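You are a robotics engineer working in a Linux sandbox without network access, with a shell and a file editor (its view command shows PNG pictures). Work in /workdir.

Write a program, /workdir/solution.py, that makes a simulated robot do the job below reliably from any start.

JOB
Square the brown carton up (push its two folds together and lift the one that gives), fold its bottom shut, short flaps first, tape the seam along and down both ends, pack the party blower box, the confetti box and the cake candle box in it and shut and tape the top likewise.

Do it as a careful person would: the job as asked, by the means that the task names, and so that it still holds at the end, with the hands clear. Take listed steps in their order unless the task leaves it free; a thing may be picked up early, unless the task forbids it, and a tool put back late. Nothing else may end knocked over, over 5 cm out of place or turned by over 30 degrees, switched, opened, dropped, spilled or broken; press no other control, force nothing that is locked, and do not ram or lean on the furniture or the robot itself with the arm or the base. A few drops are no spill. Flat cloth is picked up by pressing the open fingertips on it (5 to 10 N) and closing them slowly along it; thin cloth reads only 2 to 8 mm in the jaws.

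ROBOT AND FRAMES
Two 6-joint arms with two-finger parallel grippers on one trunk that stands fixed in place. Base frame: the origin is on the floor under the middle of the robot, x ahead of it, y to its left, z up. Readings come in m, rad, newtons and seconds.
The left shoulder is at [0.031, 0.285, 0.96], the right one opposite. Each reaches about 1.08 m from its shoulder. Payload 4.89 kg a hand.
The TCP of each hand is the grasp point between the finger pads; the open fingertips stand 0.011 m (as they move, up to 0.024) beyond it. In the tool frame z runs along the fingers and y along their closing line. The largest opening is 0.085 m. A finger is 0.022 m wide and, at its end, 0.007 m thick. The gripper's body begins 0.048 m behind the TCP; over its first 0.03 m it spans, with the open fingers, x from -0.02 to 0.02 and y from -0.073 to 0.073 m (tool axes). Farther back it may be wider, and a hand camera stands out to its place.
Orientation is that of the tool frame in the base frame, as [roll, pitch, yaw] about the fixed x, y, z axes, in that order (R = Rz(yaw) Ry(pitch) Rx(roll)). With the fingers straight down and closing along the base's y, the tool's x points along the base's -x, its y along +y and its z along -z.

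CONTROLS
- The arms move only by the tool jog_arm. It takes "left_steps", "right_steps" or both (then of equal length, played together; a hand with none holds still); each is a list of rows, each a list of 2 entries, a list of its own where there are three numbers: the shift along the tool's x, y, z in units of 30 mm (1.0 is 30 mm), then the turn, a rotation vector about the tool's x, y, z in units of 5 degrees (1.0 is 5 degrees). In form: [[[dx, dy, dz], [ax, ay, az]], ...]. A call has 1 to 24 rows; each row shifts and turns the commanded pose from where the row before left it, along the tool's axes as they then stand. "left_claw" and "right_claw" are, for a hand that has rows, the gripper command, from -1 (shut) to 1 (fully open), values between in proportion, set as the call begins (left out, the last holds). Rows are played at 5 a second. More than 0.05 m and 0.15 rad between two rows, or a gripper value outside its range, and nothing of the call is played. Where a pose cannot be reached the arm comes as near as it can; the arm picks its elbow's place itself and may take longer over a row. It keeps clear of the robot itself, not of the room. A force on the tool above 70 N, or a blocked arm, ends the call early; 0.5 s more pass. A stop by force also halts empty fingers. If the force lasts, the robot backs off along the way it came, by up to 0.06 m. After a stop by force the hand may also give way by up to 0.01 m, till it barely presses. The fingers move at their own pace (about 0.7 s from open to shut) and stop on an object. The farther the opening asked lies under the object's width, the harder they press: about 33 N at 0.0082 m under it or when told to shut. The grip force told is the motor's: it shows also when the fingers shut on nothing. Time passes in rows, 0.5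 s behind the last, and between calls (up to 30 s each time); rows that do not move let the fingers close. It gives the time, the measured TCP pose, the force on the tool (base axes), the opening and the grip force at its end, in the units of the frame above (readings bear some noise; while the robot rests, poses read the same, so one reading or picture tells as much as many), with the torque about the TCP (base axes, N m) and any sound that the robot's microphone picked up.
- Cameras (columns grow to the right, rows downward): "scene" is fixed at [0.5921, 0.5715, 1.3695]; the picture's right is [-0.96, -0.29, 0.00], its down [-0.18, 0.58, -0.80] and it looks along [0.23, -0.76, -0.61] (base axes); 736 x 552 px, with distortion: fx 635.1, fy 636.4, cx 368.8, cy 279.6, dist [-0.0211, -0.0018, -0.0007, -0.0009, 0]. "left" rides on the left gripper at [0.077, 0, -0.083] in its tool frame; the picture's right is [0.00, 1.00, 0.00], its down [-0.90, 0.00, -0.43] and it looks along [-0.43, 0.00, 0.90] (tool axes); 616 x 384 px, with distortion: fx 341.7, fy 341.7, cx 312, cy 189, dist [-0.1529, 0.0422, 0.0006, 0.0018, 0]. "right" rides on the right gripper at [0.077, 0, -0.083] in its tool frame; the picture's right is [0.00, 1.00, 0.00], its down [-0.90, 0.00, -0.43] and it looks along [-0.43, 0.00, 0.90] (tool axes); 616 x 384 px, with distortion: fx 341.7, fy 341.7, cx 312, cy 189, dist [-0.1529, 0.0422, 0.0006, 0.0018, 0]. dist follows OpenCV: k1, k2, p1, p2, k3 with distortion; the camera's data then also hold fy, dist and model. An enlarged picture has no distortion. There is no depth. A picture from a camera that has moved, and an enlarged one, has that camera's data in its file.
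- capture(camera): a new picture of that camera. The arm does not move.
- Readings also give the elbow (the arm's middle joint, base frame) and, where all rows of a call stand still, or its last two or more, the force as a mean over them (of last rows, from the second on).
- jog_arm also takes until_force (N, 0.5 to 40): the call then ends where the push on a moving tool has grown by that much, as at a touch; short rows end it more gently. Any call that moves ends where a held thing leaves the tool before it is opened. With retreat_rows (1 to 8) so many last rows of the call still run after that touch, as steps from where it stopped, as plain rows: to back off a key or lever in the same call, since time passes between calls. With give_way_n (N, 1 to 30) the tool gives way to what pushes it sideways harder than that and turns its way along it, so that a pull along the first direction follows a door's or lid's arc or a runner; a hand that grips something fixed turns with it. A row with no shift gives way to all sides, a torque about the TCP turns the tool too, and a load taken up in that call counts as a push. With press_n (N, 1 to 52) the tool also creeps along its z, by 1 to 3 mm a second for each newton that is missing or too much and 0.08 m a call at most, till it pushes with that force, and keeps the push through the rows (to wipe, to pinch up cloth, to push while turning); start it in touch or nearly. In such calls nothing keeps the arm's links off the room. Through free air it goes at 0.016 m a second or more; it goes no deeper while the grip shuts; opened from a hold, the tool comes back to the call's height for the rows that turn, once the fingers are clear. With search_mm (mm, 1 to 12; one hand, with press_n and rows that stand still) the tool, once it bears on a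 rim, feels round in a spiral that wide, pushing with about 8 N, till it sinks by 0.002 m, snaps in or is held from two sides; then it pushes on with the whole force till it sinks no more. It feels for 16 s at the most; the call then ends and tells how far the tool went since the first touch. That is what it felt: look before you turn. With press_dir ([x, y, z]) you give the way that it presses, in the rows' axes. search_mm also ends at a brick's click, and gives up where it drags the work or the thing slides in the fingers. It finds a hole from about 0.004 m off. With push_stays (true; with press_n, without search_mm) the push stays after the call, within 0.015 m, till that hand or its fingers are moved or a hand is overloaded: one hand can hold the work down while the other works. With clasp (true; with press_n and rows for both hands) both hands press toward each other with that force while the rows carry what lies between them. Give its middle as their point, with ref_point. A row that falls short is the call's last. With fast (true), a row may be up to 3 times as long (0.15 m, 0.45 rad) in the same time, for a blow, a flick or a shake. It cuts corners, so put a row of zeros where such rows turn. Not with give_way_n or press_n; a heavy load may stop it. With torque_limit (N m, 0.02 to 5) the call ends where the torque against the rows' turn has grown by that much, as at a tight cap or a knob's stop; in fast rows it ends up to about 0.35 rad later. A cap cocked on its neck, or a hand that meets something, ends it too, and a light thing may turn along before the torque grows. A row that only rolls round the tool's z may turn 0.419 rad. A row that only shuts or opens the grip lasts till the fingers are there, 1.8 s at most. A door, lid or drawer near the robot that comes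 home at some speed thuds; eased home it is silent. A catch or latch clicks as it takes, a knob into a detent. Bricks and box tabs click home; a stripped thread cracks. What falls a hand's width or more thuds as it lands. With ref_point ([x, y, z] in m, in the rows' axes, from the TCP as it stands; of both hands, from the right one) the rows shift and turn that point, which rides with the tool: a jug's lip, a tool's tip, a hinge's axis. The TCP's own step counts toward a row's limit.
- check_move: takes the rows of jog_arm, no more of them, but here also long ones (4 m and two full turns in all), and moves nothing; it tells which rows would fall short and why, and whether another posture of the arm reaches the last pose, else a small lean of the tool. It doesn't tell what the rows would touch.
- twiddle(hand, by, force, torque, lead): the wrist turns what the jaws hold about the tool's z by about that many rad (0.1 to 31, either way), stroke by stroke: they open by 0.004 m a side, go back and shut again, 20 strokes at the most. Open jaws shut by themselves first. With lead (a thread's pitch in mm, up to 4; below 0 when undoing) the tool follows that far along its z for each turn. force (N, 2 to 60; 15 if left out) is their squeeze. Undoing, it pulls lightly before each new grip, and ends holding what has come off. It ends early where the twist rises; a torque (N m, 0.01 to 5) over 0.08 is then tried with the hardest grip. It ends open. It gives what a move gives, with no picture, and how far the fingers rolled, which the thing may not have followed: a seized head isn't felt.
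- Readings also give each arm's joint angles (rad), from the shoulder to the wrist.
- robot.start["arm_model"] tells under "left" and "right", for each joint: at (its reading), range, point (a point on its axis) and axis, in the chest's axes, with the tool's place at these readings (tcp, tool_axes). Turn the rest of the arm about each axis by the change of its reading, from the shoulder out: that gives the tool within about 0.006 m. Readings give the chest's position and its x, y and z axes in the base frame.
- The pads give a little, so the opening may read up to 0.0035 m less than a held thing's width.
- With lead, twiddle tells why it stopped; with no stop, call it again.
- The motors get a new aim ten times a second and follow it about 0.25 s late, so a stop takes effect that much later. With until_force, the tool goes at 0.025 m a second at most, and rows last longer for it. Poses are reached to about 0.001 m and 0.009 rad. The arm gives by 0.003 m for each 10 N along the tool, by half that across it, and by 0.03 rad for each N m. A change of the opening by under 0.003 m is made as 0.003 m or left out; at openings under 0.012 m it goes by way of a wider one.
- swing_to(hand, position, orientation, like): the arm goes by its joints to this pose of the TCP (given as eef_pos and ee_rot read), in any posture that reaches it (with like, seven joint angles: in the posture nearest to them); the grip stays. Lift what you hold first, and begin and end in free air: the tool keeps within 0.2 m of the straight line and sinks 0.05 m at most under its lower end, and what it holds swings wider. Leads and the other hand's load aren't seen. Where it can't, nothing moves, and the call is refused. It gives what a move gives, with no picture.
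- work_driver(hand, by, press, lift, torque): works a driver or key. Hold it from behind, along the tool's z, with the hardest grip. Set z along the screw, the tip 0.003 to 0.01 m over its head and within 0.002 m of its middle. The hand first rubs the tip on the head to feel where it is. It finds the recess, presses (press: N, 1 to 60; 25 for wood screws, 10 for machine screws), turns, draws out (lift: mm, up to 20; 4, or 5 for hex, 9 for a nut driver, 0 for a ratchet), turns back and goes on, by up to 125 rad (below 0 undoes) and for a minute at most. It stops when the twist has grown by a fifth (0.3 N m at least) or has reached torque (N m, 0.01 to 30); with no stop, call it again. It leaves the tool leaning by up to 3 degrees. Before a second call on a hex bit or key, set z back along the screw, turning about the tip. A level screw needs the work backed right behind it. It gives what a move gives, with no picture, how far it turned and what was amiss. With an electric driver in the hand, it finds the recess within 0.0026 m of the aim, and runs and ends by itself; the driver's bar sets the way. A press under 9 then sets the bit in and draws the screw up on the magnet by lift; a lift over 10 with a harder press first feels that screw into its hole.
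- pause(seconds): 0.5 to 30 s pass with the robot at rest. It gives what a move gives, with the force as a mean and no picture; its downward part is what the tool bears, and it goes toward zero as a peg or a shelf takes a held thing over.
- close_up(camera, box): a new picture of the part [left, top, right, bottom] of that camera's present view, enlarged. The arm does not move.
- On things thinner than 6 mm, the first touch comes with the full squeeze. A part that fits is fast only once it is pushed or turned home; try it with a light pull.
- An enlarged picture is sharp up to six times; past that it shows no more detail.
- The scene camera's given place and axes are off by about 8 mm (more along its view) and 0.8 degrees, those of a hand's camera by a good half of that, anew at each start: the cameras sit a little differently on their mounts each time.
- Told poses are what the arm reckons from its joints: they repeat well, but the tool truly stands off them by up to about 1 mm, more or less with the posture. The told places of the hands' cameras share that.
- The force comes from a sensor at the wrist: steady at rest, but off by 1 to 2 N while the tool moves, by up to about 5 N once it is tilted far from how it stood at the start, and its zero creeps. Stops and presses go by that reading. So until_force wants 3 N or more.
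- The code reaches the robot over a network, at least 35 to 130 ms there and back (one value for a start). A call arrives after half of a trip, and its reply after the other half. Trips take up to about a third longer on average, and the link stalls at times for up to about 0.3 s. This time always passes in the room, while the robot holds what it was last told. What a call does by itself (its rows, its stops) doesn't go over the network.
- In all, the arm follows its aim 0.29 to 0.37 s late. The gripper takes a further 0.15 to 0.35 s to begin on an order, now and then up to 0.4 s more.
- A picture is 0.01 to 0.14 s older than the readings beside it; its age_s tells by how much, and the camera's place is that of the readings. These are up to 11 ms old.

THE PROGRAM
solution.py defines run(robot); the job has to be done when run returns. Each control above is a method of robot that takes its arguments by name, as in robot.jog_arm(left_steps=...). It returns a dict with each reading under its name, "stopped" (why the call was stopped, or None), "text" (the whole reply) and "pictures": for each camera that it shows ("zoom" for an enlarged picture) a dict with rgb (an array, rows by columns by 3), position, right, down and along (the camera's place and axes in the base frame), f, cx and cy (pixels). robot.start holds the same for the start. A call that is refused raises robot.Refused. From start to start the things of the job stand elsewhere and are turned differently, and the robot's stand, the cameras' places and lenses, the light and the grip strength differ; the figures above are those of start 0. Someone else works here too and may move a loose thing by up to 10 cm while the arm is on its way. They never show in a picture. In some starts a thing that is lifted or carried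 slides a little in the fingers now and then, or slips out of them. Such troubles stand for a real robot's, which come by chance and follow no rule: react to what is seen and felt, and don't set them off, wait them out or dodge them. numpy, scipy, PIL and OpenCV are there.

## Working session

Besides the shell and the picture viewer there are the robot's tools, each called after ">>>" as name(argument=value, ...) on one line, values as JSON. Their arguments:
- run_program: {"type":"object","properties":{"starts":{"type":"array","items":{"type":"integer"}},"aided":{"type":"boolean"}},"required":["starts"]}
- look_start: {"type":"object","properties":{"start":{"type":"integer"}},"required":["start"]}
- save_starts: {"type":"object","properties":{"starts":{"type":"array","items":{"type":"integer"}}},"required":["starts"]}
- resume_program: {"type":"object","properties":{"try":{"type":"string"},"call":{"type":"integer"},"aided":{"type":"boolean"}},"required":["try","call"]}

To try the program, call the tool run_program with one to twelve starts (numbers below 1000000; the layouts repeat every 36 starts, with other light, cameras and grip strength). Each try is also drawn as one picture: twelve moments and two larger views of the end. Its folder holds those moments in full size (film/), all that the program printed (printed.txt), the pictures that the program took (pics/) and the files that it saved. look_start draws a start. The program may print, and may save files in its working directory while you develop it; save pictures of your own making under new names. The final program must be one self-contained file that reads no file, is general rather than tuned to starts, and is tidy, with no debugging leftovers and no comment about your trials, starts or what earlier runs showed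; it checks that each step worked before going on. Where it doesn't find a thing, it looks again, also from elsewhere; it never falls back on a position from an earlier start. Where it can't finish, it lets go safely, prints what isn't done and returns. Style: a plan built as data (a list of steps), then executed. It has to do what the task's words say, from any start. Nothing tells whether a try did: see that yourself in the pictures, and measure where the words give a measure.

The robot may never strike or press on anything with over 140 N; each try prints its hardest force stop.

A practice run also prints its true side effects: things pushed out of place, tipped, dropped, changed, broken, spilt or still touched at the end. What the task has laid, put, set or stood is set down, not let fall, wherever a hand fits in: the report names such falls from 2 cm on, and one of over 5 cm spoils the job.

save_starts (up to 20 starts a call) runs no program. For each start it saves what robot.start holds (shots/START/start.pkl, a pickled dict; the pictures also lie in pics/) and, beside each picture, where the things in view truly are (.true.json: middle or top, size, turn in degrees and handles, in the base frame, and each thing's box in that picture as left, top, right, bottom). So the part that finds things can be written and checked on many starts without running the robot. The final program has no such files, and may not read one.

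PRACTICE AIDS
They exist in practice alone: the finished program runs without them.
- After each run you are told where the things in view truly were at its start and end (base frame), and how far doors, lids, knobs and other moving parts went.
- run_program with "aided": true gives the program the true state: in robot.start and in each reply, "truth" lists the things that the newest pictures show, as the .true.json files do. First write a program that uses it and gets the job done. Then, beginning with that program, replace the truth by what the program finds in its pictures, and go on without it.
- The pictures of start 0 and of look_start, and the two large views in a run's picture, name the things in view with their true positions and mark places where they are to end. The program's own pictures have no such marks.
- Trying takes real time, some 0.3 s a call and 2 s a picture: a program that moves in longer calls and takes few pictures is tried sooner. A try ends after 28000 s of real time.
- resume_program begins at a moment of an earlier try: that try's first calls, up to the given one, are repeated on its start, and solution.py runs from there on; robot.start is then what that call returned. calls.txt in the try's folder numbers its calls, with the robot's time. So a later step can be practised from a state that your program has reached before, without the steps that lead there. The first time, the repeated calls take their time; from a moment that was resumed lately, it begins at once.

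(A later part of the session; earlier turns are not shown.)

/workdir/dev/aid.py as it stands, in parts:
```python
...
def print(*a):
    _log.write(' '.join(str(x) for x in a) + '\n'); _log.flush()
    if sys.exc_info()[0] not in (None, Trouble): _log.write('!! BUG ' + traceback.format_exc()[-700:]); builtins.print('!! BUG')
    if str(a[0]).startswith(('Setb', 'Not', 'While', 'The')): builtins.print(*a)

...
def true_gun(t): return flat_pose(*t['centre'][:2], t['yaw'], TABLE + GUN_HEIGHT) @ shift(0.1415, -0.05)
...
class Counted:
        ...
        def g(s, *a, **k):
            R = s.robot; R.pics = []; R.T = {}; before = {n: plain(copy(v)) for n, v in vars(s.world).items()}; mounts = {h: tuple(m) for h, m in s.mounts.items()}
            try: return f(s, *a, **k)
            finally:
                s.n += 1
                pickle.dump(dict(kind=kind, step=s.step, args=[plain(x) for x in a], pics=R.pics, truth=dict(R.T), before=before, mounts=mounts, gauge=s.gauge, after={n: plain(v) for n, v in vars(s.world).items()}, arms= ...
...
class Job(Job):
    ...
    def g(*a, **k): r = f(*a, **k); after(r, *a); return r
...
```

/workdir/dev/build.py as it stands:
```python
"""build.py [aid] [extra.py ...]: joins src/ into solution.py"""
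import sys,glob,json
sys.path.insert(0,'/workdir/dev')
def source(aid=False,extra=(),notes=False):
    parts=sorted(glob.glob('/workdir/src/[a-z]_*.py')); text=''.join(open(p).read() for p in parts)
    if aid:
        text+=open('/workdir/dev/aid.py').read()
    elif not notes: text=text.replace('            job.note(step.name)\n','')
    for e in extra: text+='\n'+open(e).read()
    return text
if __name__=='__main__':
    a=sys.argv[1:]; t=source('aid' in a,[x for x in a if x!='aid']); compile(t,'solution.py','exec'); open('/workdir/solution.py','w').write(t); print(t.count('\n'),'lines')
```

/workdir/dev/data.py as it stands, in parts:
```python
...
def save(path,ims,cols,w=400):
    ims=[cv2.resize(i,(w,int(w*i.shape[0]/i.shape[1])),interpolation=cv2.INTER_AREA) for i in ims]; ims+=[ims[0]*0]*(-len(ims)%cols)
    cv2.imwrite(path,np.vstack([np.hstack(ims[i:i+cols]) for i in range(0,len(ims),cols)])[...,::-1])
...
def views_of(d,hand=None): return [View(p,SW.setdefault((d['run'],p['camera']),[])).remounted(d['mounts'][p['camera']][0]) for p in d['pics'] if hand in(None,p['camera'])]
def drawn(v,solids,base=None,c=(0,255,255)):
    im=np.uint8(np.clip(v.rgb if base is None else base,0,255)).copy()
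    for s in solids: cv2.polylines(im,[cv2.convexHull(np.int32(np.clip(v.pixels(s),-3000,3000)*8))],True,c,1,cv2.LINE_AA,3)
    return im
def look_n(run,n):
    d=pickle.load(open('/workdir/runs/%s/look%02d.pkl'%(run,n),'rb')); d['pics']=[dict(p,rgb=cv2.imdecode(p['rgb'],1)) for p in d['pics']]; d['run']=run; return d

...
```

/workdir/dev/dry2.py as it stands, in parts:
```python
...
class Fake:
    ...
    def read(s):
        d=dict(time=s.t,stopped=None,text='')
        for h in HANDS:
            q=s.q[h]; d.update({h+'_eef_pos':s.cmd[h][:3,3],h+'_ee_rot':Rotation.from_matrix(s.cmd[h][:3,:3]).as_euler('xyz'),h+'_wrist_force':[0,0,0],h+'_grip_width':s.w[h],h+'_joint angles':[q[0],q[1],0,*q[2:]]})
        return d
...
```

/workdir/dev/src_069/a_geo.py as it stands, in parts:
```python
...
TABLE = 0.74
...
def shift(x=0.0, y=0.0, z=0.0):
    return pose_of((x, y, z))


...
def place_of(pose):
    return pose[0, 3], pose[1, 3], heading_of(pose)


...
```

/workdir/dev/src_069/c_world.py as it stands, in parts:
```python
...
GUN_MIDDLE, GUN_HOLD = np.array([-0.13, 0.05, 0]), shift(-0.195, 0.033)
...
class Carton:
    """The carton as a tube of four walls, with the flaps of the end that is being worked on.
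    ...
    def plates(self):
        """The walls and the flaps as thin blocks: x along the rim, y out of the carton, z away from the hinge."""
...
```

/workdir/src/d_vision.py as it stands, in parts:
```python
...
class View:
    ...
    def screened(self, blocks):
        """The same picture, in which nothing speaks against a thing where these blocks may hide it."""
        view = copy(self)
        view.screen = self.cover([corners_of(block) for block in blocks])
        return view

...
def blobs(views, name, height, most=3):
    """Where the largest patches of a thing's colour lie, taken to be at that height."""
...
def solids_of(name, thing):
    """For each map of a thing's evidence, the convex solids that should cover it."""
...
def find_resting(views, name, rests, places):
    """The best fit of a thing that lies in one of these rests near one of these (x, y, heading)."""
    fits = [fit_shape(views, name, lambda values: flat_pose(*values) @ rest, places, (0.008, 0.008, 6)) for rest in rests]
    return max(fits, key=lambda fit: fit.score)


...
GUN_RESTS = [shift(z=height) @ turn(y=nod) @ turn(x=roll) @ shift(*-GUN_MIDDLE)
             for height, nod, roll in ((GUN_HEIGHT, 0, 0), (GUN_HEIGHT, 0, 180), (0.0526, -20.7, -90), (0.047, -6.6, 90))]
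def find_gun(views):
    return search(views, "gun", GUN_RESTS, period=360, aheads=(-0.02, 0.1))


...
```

```bash
cd /workdir; cat src/d_vision.py
```

```text
# ---------------------------------------------------------------- seeing

CORNERS = np.array(list(product((-1.0, 1.0), repeat=3)))
TABLE_MIDDLE = CORNERS * (0.15, 0.42, 0) + (0.84, -0.18, TABLE)
# The table's colour as the logarithms of red to green, of blue to green and of green; the things' by hue and strength.
MINT = (-0.19, -0.05, 5.25)
TINTS = {"party blower box": (181, 11, 0.4, 0.55), "confetti box": (-83, 11, 0.4, 0.55), "cake candle box": (35, 10, 0.15, 0.25),
         "tape": (-58, 16, 0.58, 0.72)}


def ramp(value, low, high):
    return np.clip((value - low) / (high - low), 0, 1)


def corners_of(block):
    return apply(block.pose, CORNERS * block.half)


def sample(image, pixels):
    """An image's values at (column, row) places, given as an array of rows by columns by 2."""
    return cv2.remap(image, pixels.astype(np.float32), None, cv2.INTER_LINEAR)


# How far a hand camera sits off its told place (m, degrees), and a matrix that weighs changes of that.
Mount = namedtuple("Mount", "error weight")
TOLD_MOUNT = Mount(np.zeros(6), np.diag(1 / np.array([0.004] * 3 + [0.45] * 3)))


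class View:
    """A picture without its distortion. Its colours are told by hue, strength and light.

    The table is the gauge for them: its colour here is added to the swatches, those of this camera's earlier pictures.
    """

    def __init__(self, picture, swatches):
        self.told = self.pose = pose_of(picture["position"], np.column_stack([picture[axis] for axis in ("right", "down", "along")]))
        lens = np.array([[picture["f"], 0, picture["cx"]], [0, picture.get("fy", picture["f"]), picture["cy"]], [0, 0, 1]])
        self.focal, self.centre = 0.92 * picture["f"], lens[:2, 2]
        wider = np.array([[self.focal, 0, self.centre[0]], [0, self.focal, self.centre[1]], [0, 0, 1]])
        layers = np.dstack([picture["rgb"], np.ones(picture["rgb"].shape[:2])]).astype(np.float32)
        layers = cv2.undistort(layers, lens, np.array(picture.get("dist", np.zeros(5)), float), None, wider)
        self.rgb = cv2.GaussianBlur(layers[..., :3], (0, 0), 0.7)
        red, green, blue = np.log(self.rgb + 4).transpose(2, 0, 1)
        u, v = red - green, blue - green
        mint = (u + v < -0.13) & (u > -0.42) & (np.abs(v) < 0.22) & (green > 4.2) & (self.cover([TABLE_MIDDLE]) > 0)
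        if mint.mean() > 0.02:
            swatches.append((np.median(u[mint]), np.median(v[mint]), np.percentile(green[mint], 75)))
        gauge = np.median(swatches or [MINT], axis=0)
        u, v = u - gauge[0] + MINT[0], v - gauge[1] + MINT[1]
        self.hue, self.strength, self.light = np.degrees(np.arctan2(v, u)), np.hypot(u, v), green - gauge[2]
        black = ramp(self.light, -1.0, -1.3) * ramp(self.strength, 0.25, 0.15)
        self.telling = np.float32(cv2.erode(np.float32(layers[..., 3] > 0.99), np.ones((5, 5))) * (1 - black))
        self.screen = 0

    def remounted(self, error):
        """The same picture for a camera that sits off its told place by that much."""
        view = copy(self)
        view.pose = self.told @ shift(*error[:3]) @ turn(*error[3:])
        return view

    def screened(self, blocks):
        """The same picture, in which nothing speaks against a thing where these blocks may hide it."""
        view = copy(self)
        view.screen = self.cover([corners_of(block) for block in blocks])
        return view

    def pixels(self, points):
        local = apply(inverse(self.pose), points)
        return local[..., :2] / np.maximum(local[..., 2:], 0.01) * self.focal + self.centre

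    def on_level(self, pixels, height, frame=np.eye(4)):
        """Where the rays through these pixels meet that height of a frame."""
        pose = inverse(frame) @ self.pose
        rays = np.insert((np.asarray(pixels) - self.centre) / self.focal, 2, 1, axis=-1) @ pose[:3, :3].T
        return pose[:3, 3] + rays * (height - pose[2, 3]) / np.minimum(rays[..., 2:], -1e-3)

    def cover(self, solids):
        """The mask of the picture that these convex solids, each given by its corners, would fill."""
        mask = np.zeros(self.rgb.shape[:2], np.uint8)
        for solid in solids:
            cv2.fillConvexPoly(mask, cv2.convexHull(np.clip(self.pixels(solid) * 8, -30000, 30000).astype(np.int32)), 1, shift=3)
        return mask

    def tinted(self, hue, width, weak, strong):
        return ramp(np.abs(wrap(self.hue - hue)), 1.4 * width, width) * ramp(self.strength, weak, strong)

    def colour(self, name):
        """How much each pixel has the colour of that thing, from 0 to 1."""
        if name == "table":
            return self.tinted(-162, 22, 0.08, 0.13) * ramp(self.strength, 0.5, 0.38)
        if name == "board":
            return self.tinted(-62, 18, 0.12, 0.17) * ramp(self.strength, 0.42, 0.34) * ramp(self.light, -0.7, -0.5)
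        if name == "carton":
            return self.tinted(-55, 22, 0.2, 0.3) * (1 - ramp(self.strength, 0.42, 0.33) * ramp(self.light, -0.5, -0.35))
        if name == "gun":
            return np.maximum(self.colour("tape"), self.tinted(-4, 14, 0.3, 0.5))
        return self.tinted(*TINTS[name])

    def patches(self, name):
        """The outlines of the patches of a thing's colour."""
        mask = cv2.morphologyEx(np.uint8(self.colour(name) * self.telling > 0.5), cv2.MORPH_CLOSE, np.ones((9, 9)))
        return cv2.findContours(mask, cv2.RETR_EXTERNAL, cv2.CHAIN_APPROX_SIMPLE)[0]

    def evidence(self, name):
        """Maps that are 1 where a pixel speaks for that thing, -1 against it and 0 where it tells nothing.

        A box's patches are filled in for its labels. The second map is for the gun's side plate, where that hides its colour.
        """
        own = self.colour(name)
        if name in BOXES:
            filled = np.zeros(own.shape, np.uint8)
            for patch in self.patches(name):
                cv2.fillConvexPoly(filled, cv2.convexHull(patch), 1)
            own = np.maximum(own, cv2.erode(filled, np.ones((5, 5))))
            table = self.colour("table") * ramp(self.light, 0.15, 0.05)
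            against = np.maximum.reduce([self.colour(other) for other in ("board", "carton", *BOXES) if other != name] + [table])
        else:
            against = np.maximum(self.colour("table"), 0.15) if name == "board" else 1.0
        body = np.float32((own - (1 - own) * against * (1 - self.screen)) * self.telling)
        return [body, -body - np.float32(0.5 * own)]


def sought_at(name, place):
    """Whether the thing may lie there: over the table, and a box not on the tape gun's side."""
    return 0.53 < place[0] < 1.15 and (-0.38 if name in BOXES else -0.9) < place[1] < 0.5


def blobs(views, name, height, most=3):
    """Where the largest patches of a thing's colour lie, taken to be at that height."""
    places = []
    for view in views:
        mask = cv2.morphologyEx(np.uint8(view.colour(name) * view.telling > 0.5), cv2.MORPH_CLOSE, np.ones((9, 9)))
        _, _, stats, centres = cv2.connectedComponentsWithStats(mask)
        largest = [k for k in 1 + np.argsort(-stats[1:, cv2.CC_STAT_AREA])[:most] if stats[k, cv2.CC_STAT_AREA] > 60]
        places += [view.on_level(centres[k], height)[:2] for k in largest]
    return [place for place in places if sought_at(name, place)]


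Fit = namedtuple("Fit", "thing score match")
HUB, HANDLE_FRONT = np.array([-0.1035, 0.059, 0.024]), -0.1655
SOLIDS = {"gun": [CORNERS * (0.066, 0.011, 0.018) + (-0.229, 0.033, 0),
                  np.array([HUB + (ROLL * cos(angle), ROLL * sin(angle), z) for angle in range(0, 360, 12) for z in (0, -0.048)])],
          "board": [CORNERS * BOARD / 2]}
SIDE_PLATE = np.array([(x, y, -0.028) for x, y in ((-0.182, 0.017), (-0.182, 0.075), (-0.074, 0.076), (0.013, 0.005), (0.004, -0.008))])


def solids_of(name, thing):
    """For each map of a thing's evidence, the convex solids that should cover it."""
    if name == "carton":
        return [[corners_of(plate) for plate in thing.plates()]]
    if name in BOXES:
        return [[corners_of(box_block(name, thing))]]
    solids, plate = [apply(thing, solid) for solid in SOLIDS[name]], [apply(thing, SIDE_PLATE)]
    return [solids + plate, plate] if thing[2, 2] < -0.7 else [solids]


def fit_shape(views, name, placed, starts, steps, tries=3):
    """Climbs from the best starts to the values for which the thing, as placed(values) has it, covers the most evidence.

    The match is the share of its picture that has its colour, in the second best view or the only one.
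    """
    maps = [view.evidence(name) for view in views]
    colours = [np.maximum(layers[0], 0) for layers in maps]

    def tally(values, views=views, maps=maps):
        shape = solids_of(name, placed(values))
        masks = [(image, view.cover(solids)) for view, layers in zip(views, maps) for image, solids in zip(layers, shape)]
        return sum(cv2.mean(image, mask)[0] * cv2.countNonZero(mask) for image, mask in masks)

    def climb(values):
        best, scale = tally(values), 1.0
        while scale > 0.04:
            before = best
            for step in np.vstack([np.diag(steps), -np.diag(steps)]) * scale:
                while (score := tally(values + step)) > best:
                    values, best = values + step, score
            scale *= 0.5 if best == before else 1.0
        matches = [tally(values, [view], [[colour, -colour]]) / max(400.0, tally(values, [view], [[view.telling, -view.telling]]))
                   for view, colour in zip(views, colours)]
        return Fit(placed(values), best, min(sorted(matches)[-2:], default=0.0))
    starts = sorted(np.array(starts, float), key=partial(tally, maps=[[-colour, colour] for colour in colours]))
    return max((climb(values) for values in starts[:tries]), key=lambda fit: fit.score, default=Fit(None, 0.0, 0.0))


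def steepness(view, pixels, normals, reach):
    """Along lines through the pixels, in half pixels: their places, and how fast the colour changes there."""
    lines = pixels[:, None] + np.arange(-reach, reach + 0.1, 0.5)[:, None] * normals[:, None]
    return lines, np.linalg.norm(sample(view.rgb, lines + 0.7 * normals[:, None]) - sample(view.rgb, lines - 0.7 * normals[:, None]), axis=2)


def outline_marks(view, plates, reach):
    """Points on the carton's outline as (plate, place in it), with their normals and where the picture has that edge."""
    marks, normals = [], []
    for index, plate in enumerate(plates):
        seen = view.pixels(corners_of(plate))
        hull = cv2.convexHull(np.float32(seen), returnPoints=False).ravel()
        for a, b in zip(hull, np.roll(hull, -1)):
            side = seen[b] - seen[a]
            for share in np.arange(4, np.hypot(*side) - 4, 4) / np.hypot(*side):
                marks.append((index, *(CORNERS[a] + share * (CORNERS[b] - CORNERS[a])) * plate.half))
                normals.append(unit((side[1], -side[0])))
    marks, normals = np.array(marks), np.array(normals)
    lines, steep = steepness(view, view.pixels(marked_points(plates, marks)), normals, reach)
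    brown, beside = np.float32(view.colour("carton")), 2.5 * normals[:, None]
    step = sample(brown, lines - beside) - sample(brown, lines + beside)
    rows, best = np.arange(len(marks)), np.argmax(steep * ramp(step, 0.3, 0.7), axis=1)
    around = np.clip(best[:, None] + np.arange(-2, 3), 0, steep.shape[1] - 1)
    pull = steep[rows[:, None], around] - steep[rows[:, None], around].min(axis=1, keepdims=True) + 1e-6
    edges = np.einsum("nk,nkd->nd", pull / pull.sum(axis=1, keepdims=True), lines[rows[:, None], around])
    outside = lines[:, [steep.shape[1] // 2]] + beside
    bare = sample(view.cover([corners_of(plate) for plate in plates]), outside)[:, 0] == 0
    told = sample(view.telling, outside + beside)[:, 0] > 0.8
    good = bare & told & (step[rows, best] > 0.6)
    return marks[good], normals[good], edges[good], np.sum(bare & told)


def marked_points(plates, marks):
    poses = np.array([plate.pose for plate in plates])[marks[:, 0].astype(int)]
    return np.einsum("nij,nj->ni", poses[:, :3, :3], marks[:, 1:]) + poses[:, :3, 3]


def fit_outline(views, carton, mount):
    """Fits the carton's outline and with it the camera's mount. Returns both and the share of the outline that shows."""
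    first = np.array([carton.x, carton.y, carton.heading, carton.corner, *carton.flaps])
    slack = np.array([0.02, 0.02, 5, 5 if carton.corner > 10 else 0.1, 2, 2, 2, 2])

    def shaped(values):
        return replace(carton, x=values[0], y=values[1], heading=values[2], corner=values[3], flaps=tuple(values[4:8]))

    def misses(values):
        plates = shaped(values).plates()
        return np.concatenate([np.sum((view.remounted(values[8:]).pixels(marked_points(plates, marks)) - edges) * normals, axis=1)
                               for view, (marks, normals, edges, _) in zip(views, found)])

    def residuals(values):
        miss = misses(values)
        soft = np.sign(miss) * np.sqrt(np.log1p((miss / 0.8) ** 2)) * 0.5
        return np.concatenate([soft, (values[:8] - first) / slack, mount.weight @ (values[8:] - mount.error)])
    values = np.concatenate([first, mount.error])
    for reach in (9, 5, 3):
        found = [outline_marks(view.remounted(values[8:]), shaped(values).plates(), reach) for view in views]
        result = least_squares(residuals, values, x_scale=np.concatenate([slack, [0.004] * 3, [0.45] * 3]), ftol=1e-4)
        values = result.x
    spread = np.linalg.inv(result.jac.T @ result.jac)[8:, 8:]
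    share = np.sum(np.abs(misses(values)) < 1.5) / max(100, sum(marks[3] for marks in found))
    return shaped(values), Mount(values[8:], np.linalg.cholesky(np.linalg.inv(spread)).T), share


def hidden(view, points, blocks):
    """Which points lie behind one of the blocks."""
    behind = np.zeros(len(points), bool)
    for block in blocks:
        eye, way = apply(inverse(block.pose), view.pose[:3, 3]), (points - view.pose[:3, 3]) @ block.pose[:3, :3] + 1e-9
        a, b = (-block.half - eye) / way, (block.half - eye) / way
        enter = np.minimum(a, b).max(axis=1)
        behind |= (enter < np.maximum(a, b).min(axis=1)) & (enter < 0.99)
    return behind


def fit_flaps(views, carton):
    """Tries each flap at all folds, for the one where its free edge shows and the card's colour is covered best."""
    maps = [view.evidence("carton")[0] for view in views]

    def folded(wall, fold):
        return replace(carton, flaps=carton.flaps[:wall] + (fold,) + carton.flaps[wall + 1:])

    def score(wall, fold):
        plates = folded(wall, fold).plates()
        solids, flap = [corners_of(plate) for plate in plates], plates.pop(3 * wall + 1)
        edge = apply(flap.pose, np.linspace((-0.9, 0, 1), (0.9, 0, 1), 24) * flap.half)
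        total = -0.04 * abs(fold - carton.flaps[wall])
        for view, image in zip(views, maps):
            pixels = view.pixels(edge)
            normals = np.tile(unit((pixels[-1] - pixels[0])[::-1] * (1, -1)), (len(edge), 1))
            lines, steep = steepness(view, pixels, normals, 2)
            contrast = (steep / (sample(view.rgb, lines).mean(axis=2) + 15)).max(axis=1)
            shown = ~hidden(view, edge, plates) & (sample(view.telling, lines).max(axis=1) > 0.5)
            total += np.sum(np.clip(contrast / 0.15 - 1, -1, 1)[shown]) + np.sum(image * view.cover(solids)) / 60
        return total
    for wall, folds in ((FRONT, range(-60, 92, 3)), (BACK, range(-60, 92, 3)), (LEFT, range(-21, 130, 3)), (RIGHT, range(-21, 130, 3))):
        carton = folded(wall, max([carton.flaps[wall], *map(float, folds)], key=lambda fold: score(wall, fold)))
    return carton


def find_carton(views, guess, mount, starts):
    """The carton near the guess or one of these (x, y, heading), as fit_outline gives it."""
    def shaped(values):
        return replace(guess, x=values[0], y=values[1], heading=values[2], corner=float(np.clip(values[3], 2, 178)))
    starts = [(guess.x + x, guess.y + y, guess.heading) for x, y in product((0, -0.06, 0.06), repeat=2)] + list(starts)
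    carton = fit_shape(views, "carton", shaped, [(*start, guess.corner) for start in starts], (0.012, 0.012, 5, 6), tries=2).thing
    if not carton.lying and min(carton.flaps) < 80:
        carton = fit_flaps(views, carton)
    return fit_outline(views, carton, mount)


def find_table(views):
    """The x of the table's near edge and the y of its left end."""
    xs, ys = np.arange(0.4, 0.8, 0.0025), np.arange(-0.5, 0.4, 0.005)
    grid = np.stack([*np.meshgrid(xs, ys), np.full((len(ys), len(xs)), TABLE)], axis=-1)
    maps = [np.float32((2 * np.maximum(view.colour("table"), view.colour("carton")) - 1) * view.telling) for view in views]
    votes = np.sign(sum(sample(image, view.pixels(grid)) for view, image in zip(views, maps)))
    edge = np.argmin(np.cumsum(votes[ys < 0.2].sum(axis=0)))
    return xs[edge], ys[np.argmax(np.cumsum(np.percentile(votes[:, edge:edge + 28], 70, axis=1)))]


def find_resting(views, name, rests, places):
    """The best fit of a thing that lies in one of these rests near one of these (x, y, heading)."""
    fits = [fit_shape(views, name, lambda values: flat_pose(*values) @ rest, places, (0.008, 0.008, 6)) for rest in rests]
    return max(fits, key=lambda fit: fit.score)


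def all_ways(places, period=180, aheads=(0.0,)):
    """Starts for a fit at all headings, with the thing's middle so far ahead of one of the places."""
    return [(x + ahead * cos(heading), y + ahead * sin(heading), heading) for (x, y), heading, ahead in product(places, range(0, period, 20), aheads)]


def search(views, name, rests, **ways):
    """The best fit of a thing at any group of patches of its colour."""
    places, fits = blobs(views, name, TABLE + 0.03), [Fit(None, 0.0, 0.0)]
    while places:
        near = [np.linalg.norm(place - places[0]) < 0.12 for place in places]
        fit = find_resting(views, name, rests, all_ways(compress(places, near), **ways))
        if sought_at(name, np.vstack(solids_of(name, fit.thing)[0]).mean(axis=0)):
            fits.append(fit)
        places = list(compress(places, np.logical_not(near)))
    return max(fits, key=lambda fit: fit.score * min(fit.match, 0.3))


def find_tumbled(views, name, near, plates, floor):
    """A box near that point: level on its floor, flat or else in another rest, unless a tilted one fits clearly better."""
    def placed(rest, values):
        return flat_pose(*values[:4]) @ turn(*np.clip(values[4:], -40, 40)) @ rest

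    def between(view, plate):
        return np.prod(apply(inverse(plate.pose), [view.pose[:3, 3], near])[:, 1]) < 0
    views = [view.screened([plate for plate in plates if between(view, plate)]) for view in views]
    starts = [(*way, z, 0, 0) for z in TABLE + np.array([0.02, 0.05, 0.08])
              for way in all_ways(place for place in blobs(views, name, z + 0.01, most=1) if np.linalg.norm(place - near[:2]) < 0.08)]
    free = max((fit_shape(views, name, partial(placed, rest), starts, (0.008, 0.008, 6, 0.008, 6, 6)) for rest in BOX_RESTS), key=lambda fit: fit.score)
    level = (find_resting(views, name, [shift(z=floor(free.thing) + np.abs(rest[2, :3]) @ BOXES[name] / 2) @ rest], all_ways([free.thing[:2, 3]]))
             for rest in BOX_RESTS if free.score > 0)
    return next((fit for fit in level if fit.score > 0.92 * free.score), free)


# Flat, upside down, on its edge with the roll down and with the roll up.
GUN_RESTS = [shift(z=height) @ turn(y=nod) @ turn(x=roll) @ shift(*-GUN_MIDDLE)
             for height, nod, roll in ((GUN_HEIGHT, 0, 0), (GUN_HEIGHT, 0, 180), (0.0526, -20.7, -90), (0.047, -6.6, 90))]


def find_gun(views):
    return search(views, "gun", GUN_RESTS, period=360, aheads=(-0.02, 0.1))


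def box_slide(view, name, tool, in_hand):
    """How far a held box lies along its length from where it was gripped."""
    fit = fit_shape([view], name, lambda values: tool @ in_hand @ shift(values[0], 0, values[1]) @ turn(y=values[2]),
                    [(x, 0, nod) for x, nod in product(np.arange(-0.03, 0.031, 0.01), (0, -8, 8))], (0.003, 0.003, 2))
    return (inverse(tool @ in_hand) @ fit.thing)[0, 3] if fit.match > 0.3 else 0.0


def gun_marks(view, gun):
    """Pixels on the dark ring round the held gun's hub, and on the front of its handle."""
    spokes = view.pixels(apply(gun, [HUB + np.outer(np.linspace(0.024, 0.052, 200), (cos(angle), sin(angle), 0)) for angle in range(90, 271, 10)]))
    light = cv2.GaussianBlur(sample(view.rgb.sum(axis=2), spokes), (41, 1), 5)
    lines = view.pixels(apply(gun, [np.linspace((-0.185, y, 0.018), (-0.145, y, 0.018), 200) for y in (0.03, 0.033, 0.036)]))
    red = sample(np.float32(view.tinted(-4, 14, 0.3, 0.5)), lines)
    return (spokes[np.arange(len(spokes)), light.argmin(axis=1)], lines[np.arange(len(lines)), np.cumsum(red - 0.5, axis=1).argmax(axis=1)])


def gun_gauge(view, gun, marks):
    """What these marks measure on a gun in that pose: the ring's radii and where the handle ends."""
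    ring, front = (view.on_level(pixels, height, gun) for pixels, height in zip(marks, (HUB[2], 0.018)))
    return np.concatenate([np.linalg.norm(ring - HUB, axis=1), front[:, 0]])


def slid_gun(view, tool, in_hand, gauge, slack=(0.006, 0.003, 0.006, 5)):
    """The gun in the tool frame after a slide between the pads, for which it measures that gauge, and how far it misses.

    The pads' sideways give is fitted too, but left out of the result.
    """
    def slid(values):
        return shift(*values[:3]) @ turn(y=values[3]) @ in_hand

    def residuals(values):
        return np.concatenate([(gun_gauge(view, tool @ slid(values), marks) - gauge) / 0.0004, values / slack])
    values = np.zeros(4)
    for _ in range(3):
        marks = gun_marks(view, tool @ slid(values))
        values = least_squares(residuals, values, x_scale=slack, loss="soft_l1").x
    return slid(values * (1, 0, 1, 1)), 0.0004 * np.median(np.abs(residuals(values)))


def tape_gaps(views, carton):
    """The parts of the seam, and of the walls under its ends, on which none of these views shows tape."""
    top, end = carton.rim + CARD / 2, LONG / 2 + CARD / 2
    parts = {f"stretch {k + 1} of the seam": (np.linspace((0, y - 0.015, top), (0, y + 0.015, top), 9), UP) for k, y in enumerate((-0.08, -0.04, 0, 0.04, 0.08))}
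    for name, way in (("the left end", 1), ("the right end", -1)):
        parts[name] = (np.linspace((0, way * end, top - 0.014), (0, way * end, top - 0.034), 9), (0, way, 0))

    def shows(view, line, normal):
        strips = apply(carton.frame, [line + (x, 0, 0) for x in (-0.007, 0.007, -0.052, 0.052)])
        if unit(view.pose[:3, 3] - strips.mean(axis=(0, 1))) @ carton.frame[:3, :3] @ normal < 0.3:
            return False
        strength, light = (np.median(sample(image, view.pixels(strips)), axis=1) for image in (view.strength, view.light))
        return np.all((strength[:2] > strength[2:].min() + 0.2) | (light[:2] > light[2:].max() + 0.25))
    return [name for name, part in parts.items() if not any(shows(view, *part) for view in views)]
```

```bash
cd /workdir; export OMP_NUM_THREADS=1 OPENBLAS_NUM_THREADS=1; cat dev/gunlooks.py; ls runs/069_start1056 | tr '\n' ' '; grep -n "^#\|Setback" runs/069_start1056/log.txt | head -30
```

```text
"""gunlooks.py RUN from to: crops round the gun with the fit drawn"""
import sys; sys.argv,args=sys.argv[:1],sys.argv[1:]
exec(open('/workdir/dev/data.py').read())
ims=[]
for n in range(int(args[1]),int(args[2])+1):
    if not os.path.exists('/workdir/runs/%s/look%02d.pkl'%(args[0],n)): continue
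    d=look_n(args[0],n)
    if d['kind'] not in('survey','gun'): continue
    g=d['after']['gun']; t=d['truth'].get('red tape gun'); mid=apply(g,GUN_MIDDLE) if t is None else np.array(t['centre'])
    print(n,d['kind'],'up',g[2,:3].round(2),'mid',apply(g,GUN_MIDDLE),'head %.0f'%heading_of(g),t and (t['centre'],t['yaw'],t['tilt'],t['size']))
    V=views_of(d,'right'); V=[v for v in V if np.all(np.abs(v.pixels(mid)-v.centre)<(260,170))][:3]
    for v in V:
        im=drawn(v,solids_of('gun',g)[0]); c=v.pixels(mid).astype(int); im=cv2.copyMakeBorder(im,130,130,130,130,0)[c[1]:c[1]+260,c[0]:c[0]+260].copy()
        cv2.putText(im,'%d %s'%(n,d['kind']),(3,14),0,0.5,(255,255,0),1); ims.append(im)
save('/workdir/v/g.png',ims,6,260)
calls.txt film film.png log.txt look01.pkl look02.pkl look03.pkl look04.pkl look05.pkl look06.pkl look07.pkl look08.pkl look09.pkl look10.pkl look11.pkl look12.pkl look13.pkl look14.pkl look15.pkl look16.pkl look17.pkl look18.pkl look19.pkl look20.pkl look21.pkl look22.pkl look23.pkl look24.pkl look25.pkl pics printed.txt solution.py state018.pkl state035.pkl state056.pkl state068.pkl state084.pkl state096.pkl state107.pkl state153.pkl state233.pkl state288.pkl state343.pkl 17:# lay the flat carton ready t=36 call 18
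34:# square the carton up t=79 call 35
55:# stand it up, bottom on top t=129 call 56
68:# make it stay square t=162 call 68
84:# fold the bottom's short flaps t=206 call 84
96:# fold the bottom's long flaps t=241 call 96
107:# tape the bottom t=272 call 107
128:Setback while trying to tape the bottom: INJECTED drop at 0.23, [ 764. -527. 1078.].
149:# tape the bottom t=369 call 153
172:Setback while trying to tape the bottom: INJECTED drop at 0.51, [ 834. -441. 1012.].
208:Setback while trying to tape the bottom: the gun is not to be seen.
225:# tape the bottom t=566 call 233
228:Setback while trying to tape the bottom: the tape gun is out of reach.
260:Setback while trying to tape the bottom: the gun is not to be seen.
277:# tape the bottom t=707 call 288
280:Setback while trying to tape the bottom: the tape gun is out of reach.
312:Setback while trying to tape the bottom: the gun is not to be seen.
329:# tape the bottom t=846 call 343
332:Setback while trying to tape the bottom: the tape gun is out of reach.
366:Setback while trying to tape the bottom: the gun is not to be seen.
```

```bash
cd /workdir; export OMP_NUM_THREADS=1 OPENBLAS_NUM_THREADS=1; cat > /tmp/t1.py <<'E'
exec(open('/workdir/dev/data.py').read())
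ims=[]
for n in (16,17):
    d=look_n('069_start1056',n); print(n,d['kind'],len(d['pics']),d['truth'].get('red tape gun'))
    if d['kind']!='survey': continue
    V=views_of(d,'right'); g=true_gun(d['truth']['red tape gun']); c=Carton(**d['after']['carton'])
    for v in V: ims.append(drawn(v,solids_of('gun',g)[0]))
    f=find_gun(V); print(f.score,f.match,place_of(f.thing))
    f=find_gun([v.screened(c.plates()) for v in V]); print('screened',f.score,f.match,place_of(f.thing), place_of(g))
save('/workdir/v/a.png',ims,4,400)
E
python3 /tmp/t1.py
```

```text
16 survey 13 {'name': 'red tape gun', 'centre': [0.82, -0.273, 0.769], 'size': [0.307, 0.125, 0.058], 'yaw': -127.0, 'tilt': 0, 'foot_top_z': [0.74, 0.798], 'handles': [[0.862, -0.187, 0.769]]}Traceback (most recent call last):
  File "/tmp/t1.py", line 8, in <module>
    f=find_gun(V); print(f.score,f.match,place_of(f.thing))
                                         ~~~~~~~~^^^^^^^^^
  File "solution", line 69, in place_of
TypeError: 'NoneType' object is not subscriptable
```

View /workdir/v/a.png

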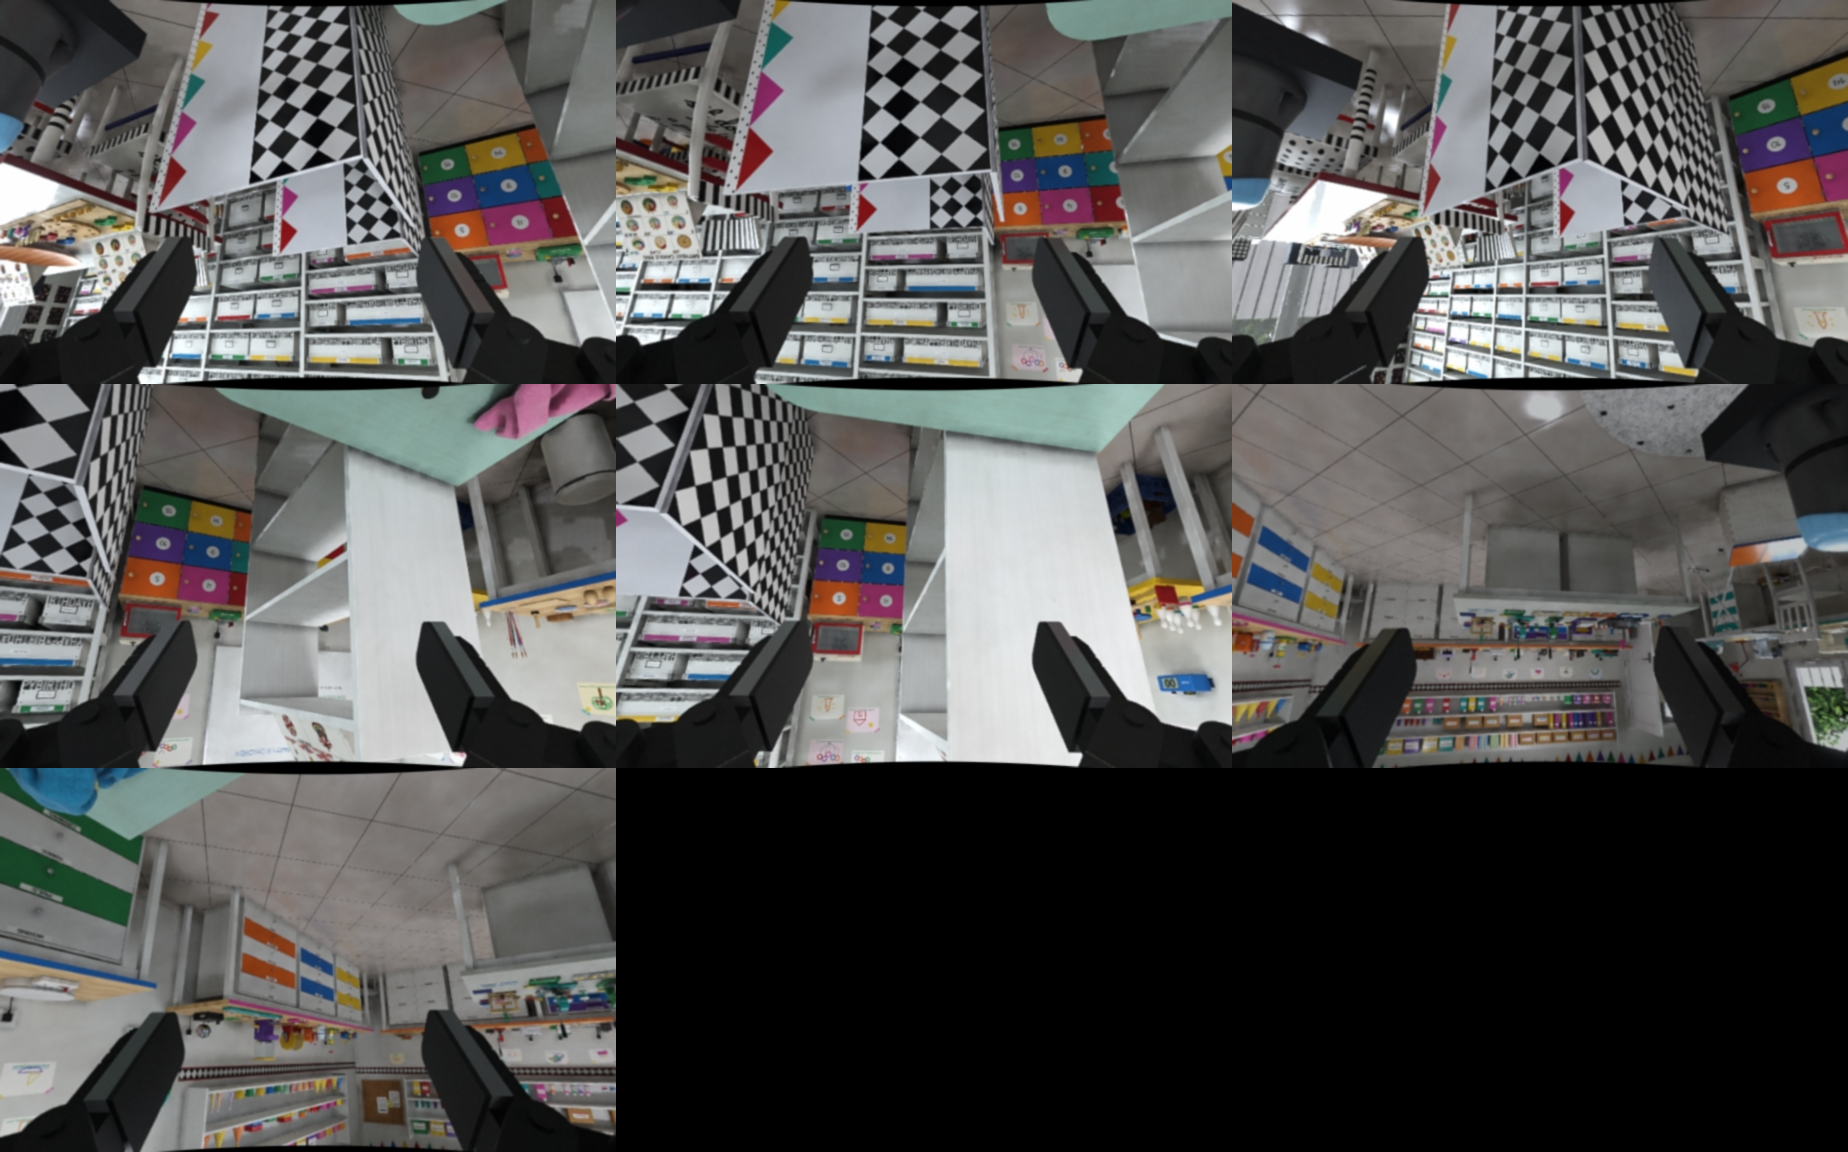

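```bash
cd /workdir; export OMP_NUM_THREADS=1 OPENBLAS_NUM_THREADS=1; cat > /tmp/t1.py <<'E'
exec(open('/workdir/dev/data.py').read())
ims=[]
P=lambda f:(round(f.score),round(f.match,2),f.thing is not None and np.round(place_of(f.thing),3))
for n in (16,17):
    d=look_n('069_start1056',n); print(n,d['kind'],len(d['pics']),d['truth'].get('red tape gun'))
    if d['kind']!='survey': continue
    V=views_of(d,'right'); g=true_gun(d['truth']['red tape gun']); c=Carton(**d['after']['carton'])
    for v in V: ims.append(drawn(v,solids_of('gun',g)[0]))
    print(P(find_gun(V)), 'screened',P(find_gun([v.screened(c.plates()) for v in V])), np.round(place_of(g),3))
    print(P(find_resting(V,'gun',GUN_RESTS,[place_of(g@shift(*GUN_MIDDLE))])))
    print(np.round(blobs(V,'gun',TABLE+.03),2))
save('/workdir/v/a.png',ims,4,400)
E
python3 /tmp/t1.py
```

```text
16 survey 13 {'name': 'red tape gun', 'centre': [0.82, -0.273, 0.769], 'size': [0.307, 0.125, 0.058], 'yaw': -127.0, 'tilt': 0, 'foot_top_z': [0.74, 0.798], 'handles': [[0.862, -0.187, 0.769]]}
(0, 0.0, False) screened (8077, 0.68, array([   0.691,   -0.353, -127.125])) [   0.695   -0.356 -127.   ]
(-4419, 0.66, array([   0.694,   -0.355, -126.25 ]))
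[[ 0.82 -0.29]
 [ 0.86 -0.19]
 [ 1.04 -0.33]
 [ 0.82 -0.33]
 [ 1.04 -0.34]
 [ 0.8  -0.29]
 [ 1.04 -0.31]
 [ 0.88 -0.16]
 [ 0.84 -0.32]
 [ 1.06 -0.12]
 [ 0.82 -0.29]
 [ 1.03 -0.33]
 [ 1.05 -0.11]
 [ 0.81 -0.29]
 [ 1.04 -0.3 ]
 [ 0.7  -0.36]
 [ 0.81 -0.3 ]
 [ 0.86 -0.19]
 [ 1.04 -0.32]]
17 survey 7 {'name': 'red tape gun', 'centre': [0.82, -0.273, 0.769], 'size': [0.307, 0.125, 0.058], 'yaw': -127.0, 'tilt': 0, 'foot_top_z': [0.74, 0.798], 'handles': [[0.862, -0.187, 0.769]]}
(2625, 0.71, array([   0.691,   -0.35 , -129.375])) screened (9848, 0.71, array([   0.694,   -0.356, -126.   ])) [   0.695   -0.356 -127.   ]
(2605, 0.71, array([   0.691,   -0.348, -130.   ]))
[[ 0.81 -0.29]
 [ 1.04 -0.31]
 [ 0.77 -0.35]
 [ 0.81 -0.32]
 [ 0.86 -0.2 ]
 [ 1.03 -0.33]
 [ 0.8  -0.29]
 [ 1.03 -0.31]
 [ 1.04 -0.19]
 [ 0.83 -0.34]
 [ 1.04 -0.33]
 [ 0.74 -0.09]]
```

View /workdir/v/a.png

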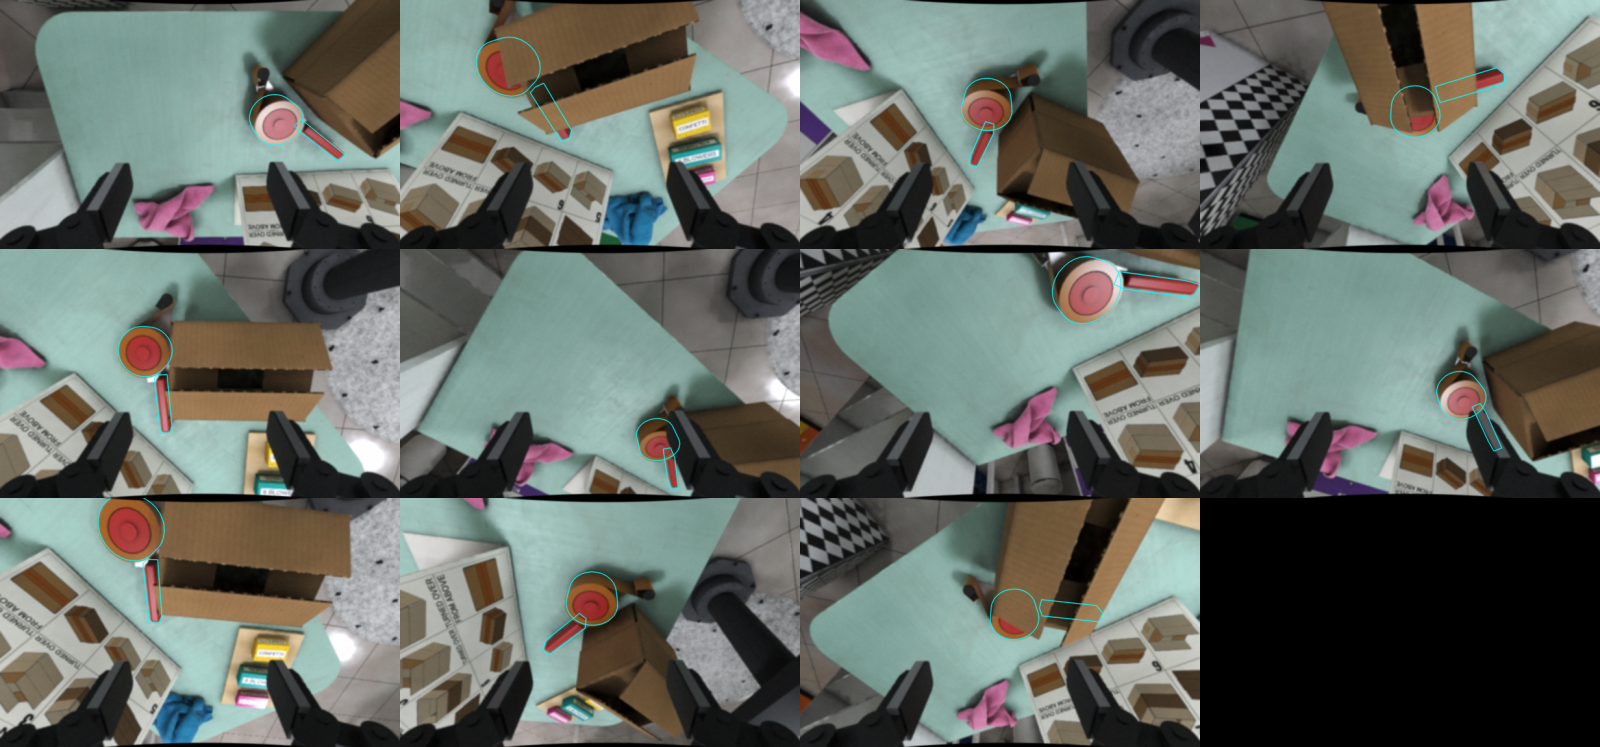

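```bash
cd /workdir; export OMP_NUM_THREADS=1 OPENBLAS_NUM_THREADS=1; cat dev/ed.py; cat dev/regun3.py; cat dev/regun2.py
```

```text
def edit(p,*pairs):
    s=open(p).read()
    for a,b in pairs:
        assert s.count(a)==1,(p,a,s.count(a)); s=s.replace(a,b)
    open(p,'w').write(s)
def between(p,a,b,new):
    s=open(p).read(); i=s.index(a); j=s.index(b,i) if b else len(s); open(p,'w').write(s[:i]+new+s[j:])
"""regun3.py: accuracy of the close gun fit at the hold"""
import sys; sys.argv,args=sys.argv[:1],sys.argv[1:]
exec(open('/workdir/dev/data.py').read())
S=source(); F=S[S.index('def fit_shape'):S.index('def steepness')]
exec(F.replace('def fit_shape','def fit_diag').replace("np.vstack([np.diag(steps), -np.diag(steps)])","np.array([w for w in product((-1,0,1),repeat=3) if any(w)])*steps"))
def err(g,t):
    d=inverse(true_gun(t)@GUN_HOLD)@g@GUN_HOLD; return [1000*d[0,3],1000*d[1,3],heading_of(d)]
def one(run):
    out=[]
    for d in looks(run):
        V=views_of(d); t=d['truth'].get('red tape gun')
        if d['kind']!='gun' or not V or not t or t['tilt'] or abs(err(d['after']['gun'],t)[2])>20: continue
        old=d['after']['gun']; g=find_gun(V); loc=find_resting(V,'gun',GUN_RESTS,[place_of(d['before']['gun']@shift(*GUN_MIDDLE))])
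        both=max(g,loc,key=lambda f:f.score)
        P=lambda f,m:place_of(f.thing@shift(*m))
        dg=fit_diag(V,'gun',lambda v:flat_pose(*v)@GUN_RESTS[0],[P(g,GUN_MIDDLE)],(0.008,0.008,6))
        hub=fit_shape(V,'gun',lambda v:flat_pose(*v)@shift(-HUB[0],-HUB[1],GUN_HEIGHT),[P(g,HUB)],(0.008,0.008,6))
        again=find_resting(V,'gun',GUN_RESTS[:1],[P(g,GUN_MIDDLE)])
        out.append([err(x,t) for x in (old,g.thing,both.thing,dg.thing,hub.thing,again.thing)])
    return out
if __name__=='__main__':
    from multiprocessing import Pool
    with Pool(2) as P: R=np.array(sum(P.map(one,sorted(sum((glob.glob('/workdir/runs/%s_*'%a) for a in args),[]))),[]))
    print(len(R))
    for k,n in enumerate(('old','global','both','diag','hub','again')): print(n,'mean',R[:,k].mean(0),'sd',R[:,k].std(0),'max',np.abs(R[:,k]).max(0))
"""regun2.py: the global gun search on all saved close looks"""
import sys; sys.argv,args=sys.argv[:1],sys.argv[1:]
exec(open('/workdir/dev/data.py').read())
def one(run):
    out=[]; n=0; T=0
    for d in looks(run):
        V=views_of(d)
        if d['kind']!='gun' or not V or d['after']['gun'] is None: continue
        t=d['truth'].get('red tape gun'); old=d['after']['gun']
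        if t and t['tilt']>60 and n>3: continue
        t0=time.time(); fit=find_gun(V); T+=time.time()-t0; n+=1
        if fit.thing is None: out.append('%s none'%d['file']); continue
        far,ang=apart(old,fit.thing)
        if far>0.004 or ang>1.5 or fit.match<0.45: out.append('%s vs old %.0fmm %.0fdeg match %.2f new %s old %s'%(d['file'],1000*far,ang,fit.match,perr(fit.thing,t,360),perr(old,t,360)))
    return out,n,T
if __name__=='__main__':
    from multiprocessing import Pool
    with Pool(2) as P: R=P.map(one,sorted(sum((glob.glob('/workdir/runs/%s_*'%a) for a in args),[])))
    print('\n'.join(x[:210] for r in R for x in r[0])); print(sum(r[1] for r in R),'looks',sum(r[2] for r in R)/sum(r[1] for r in R),'s each')
```

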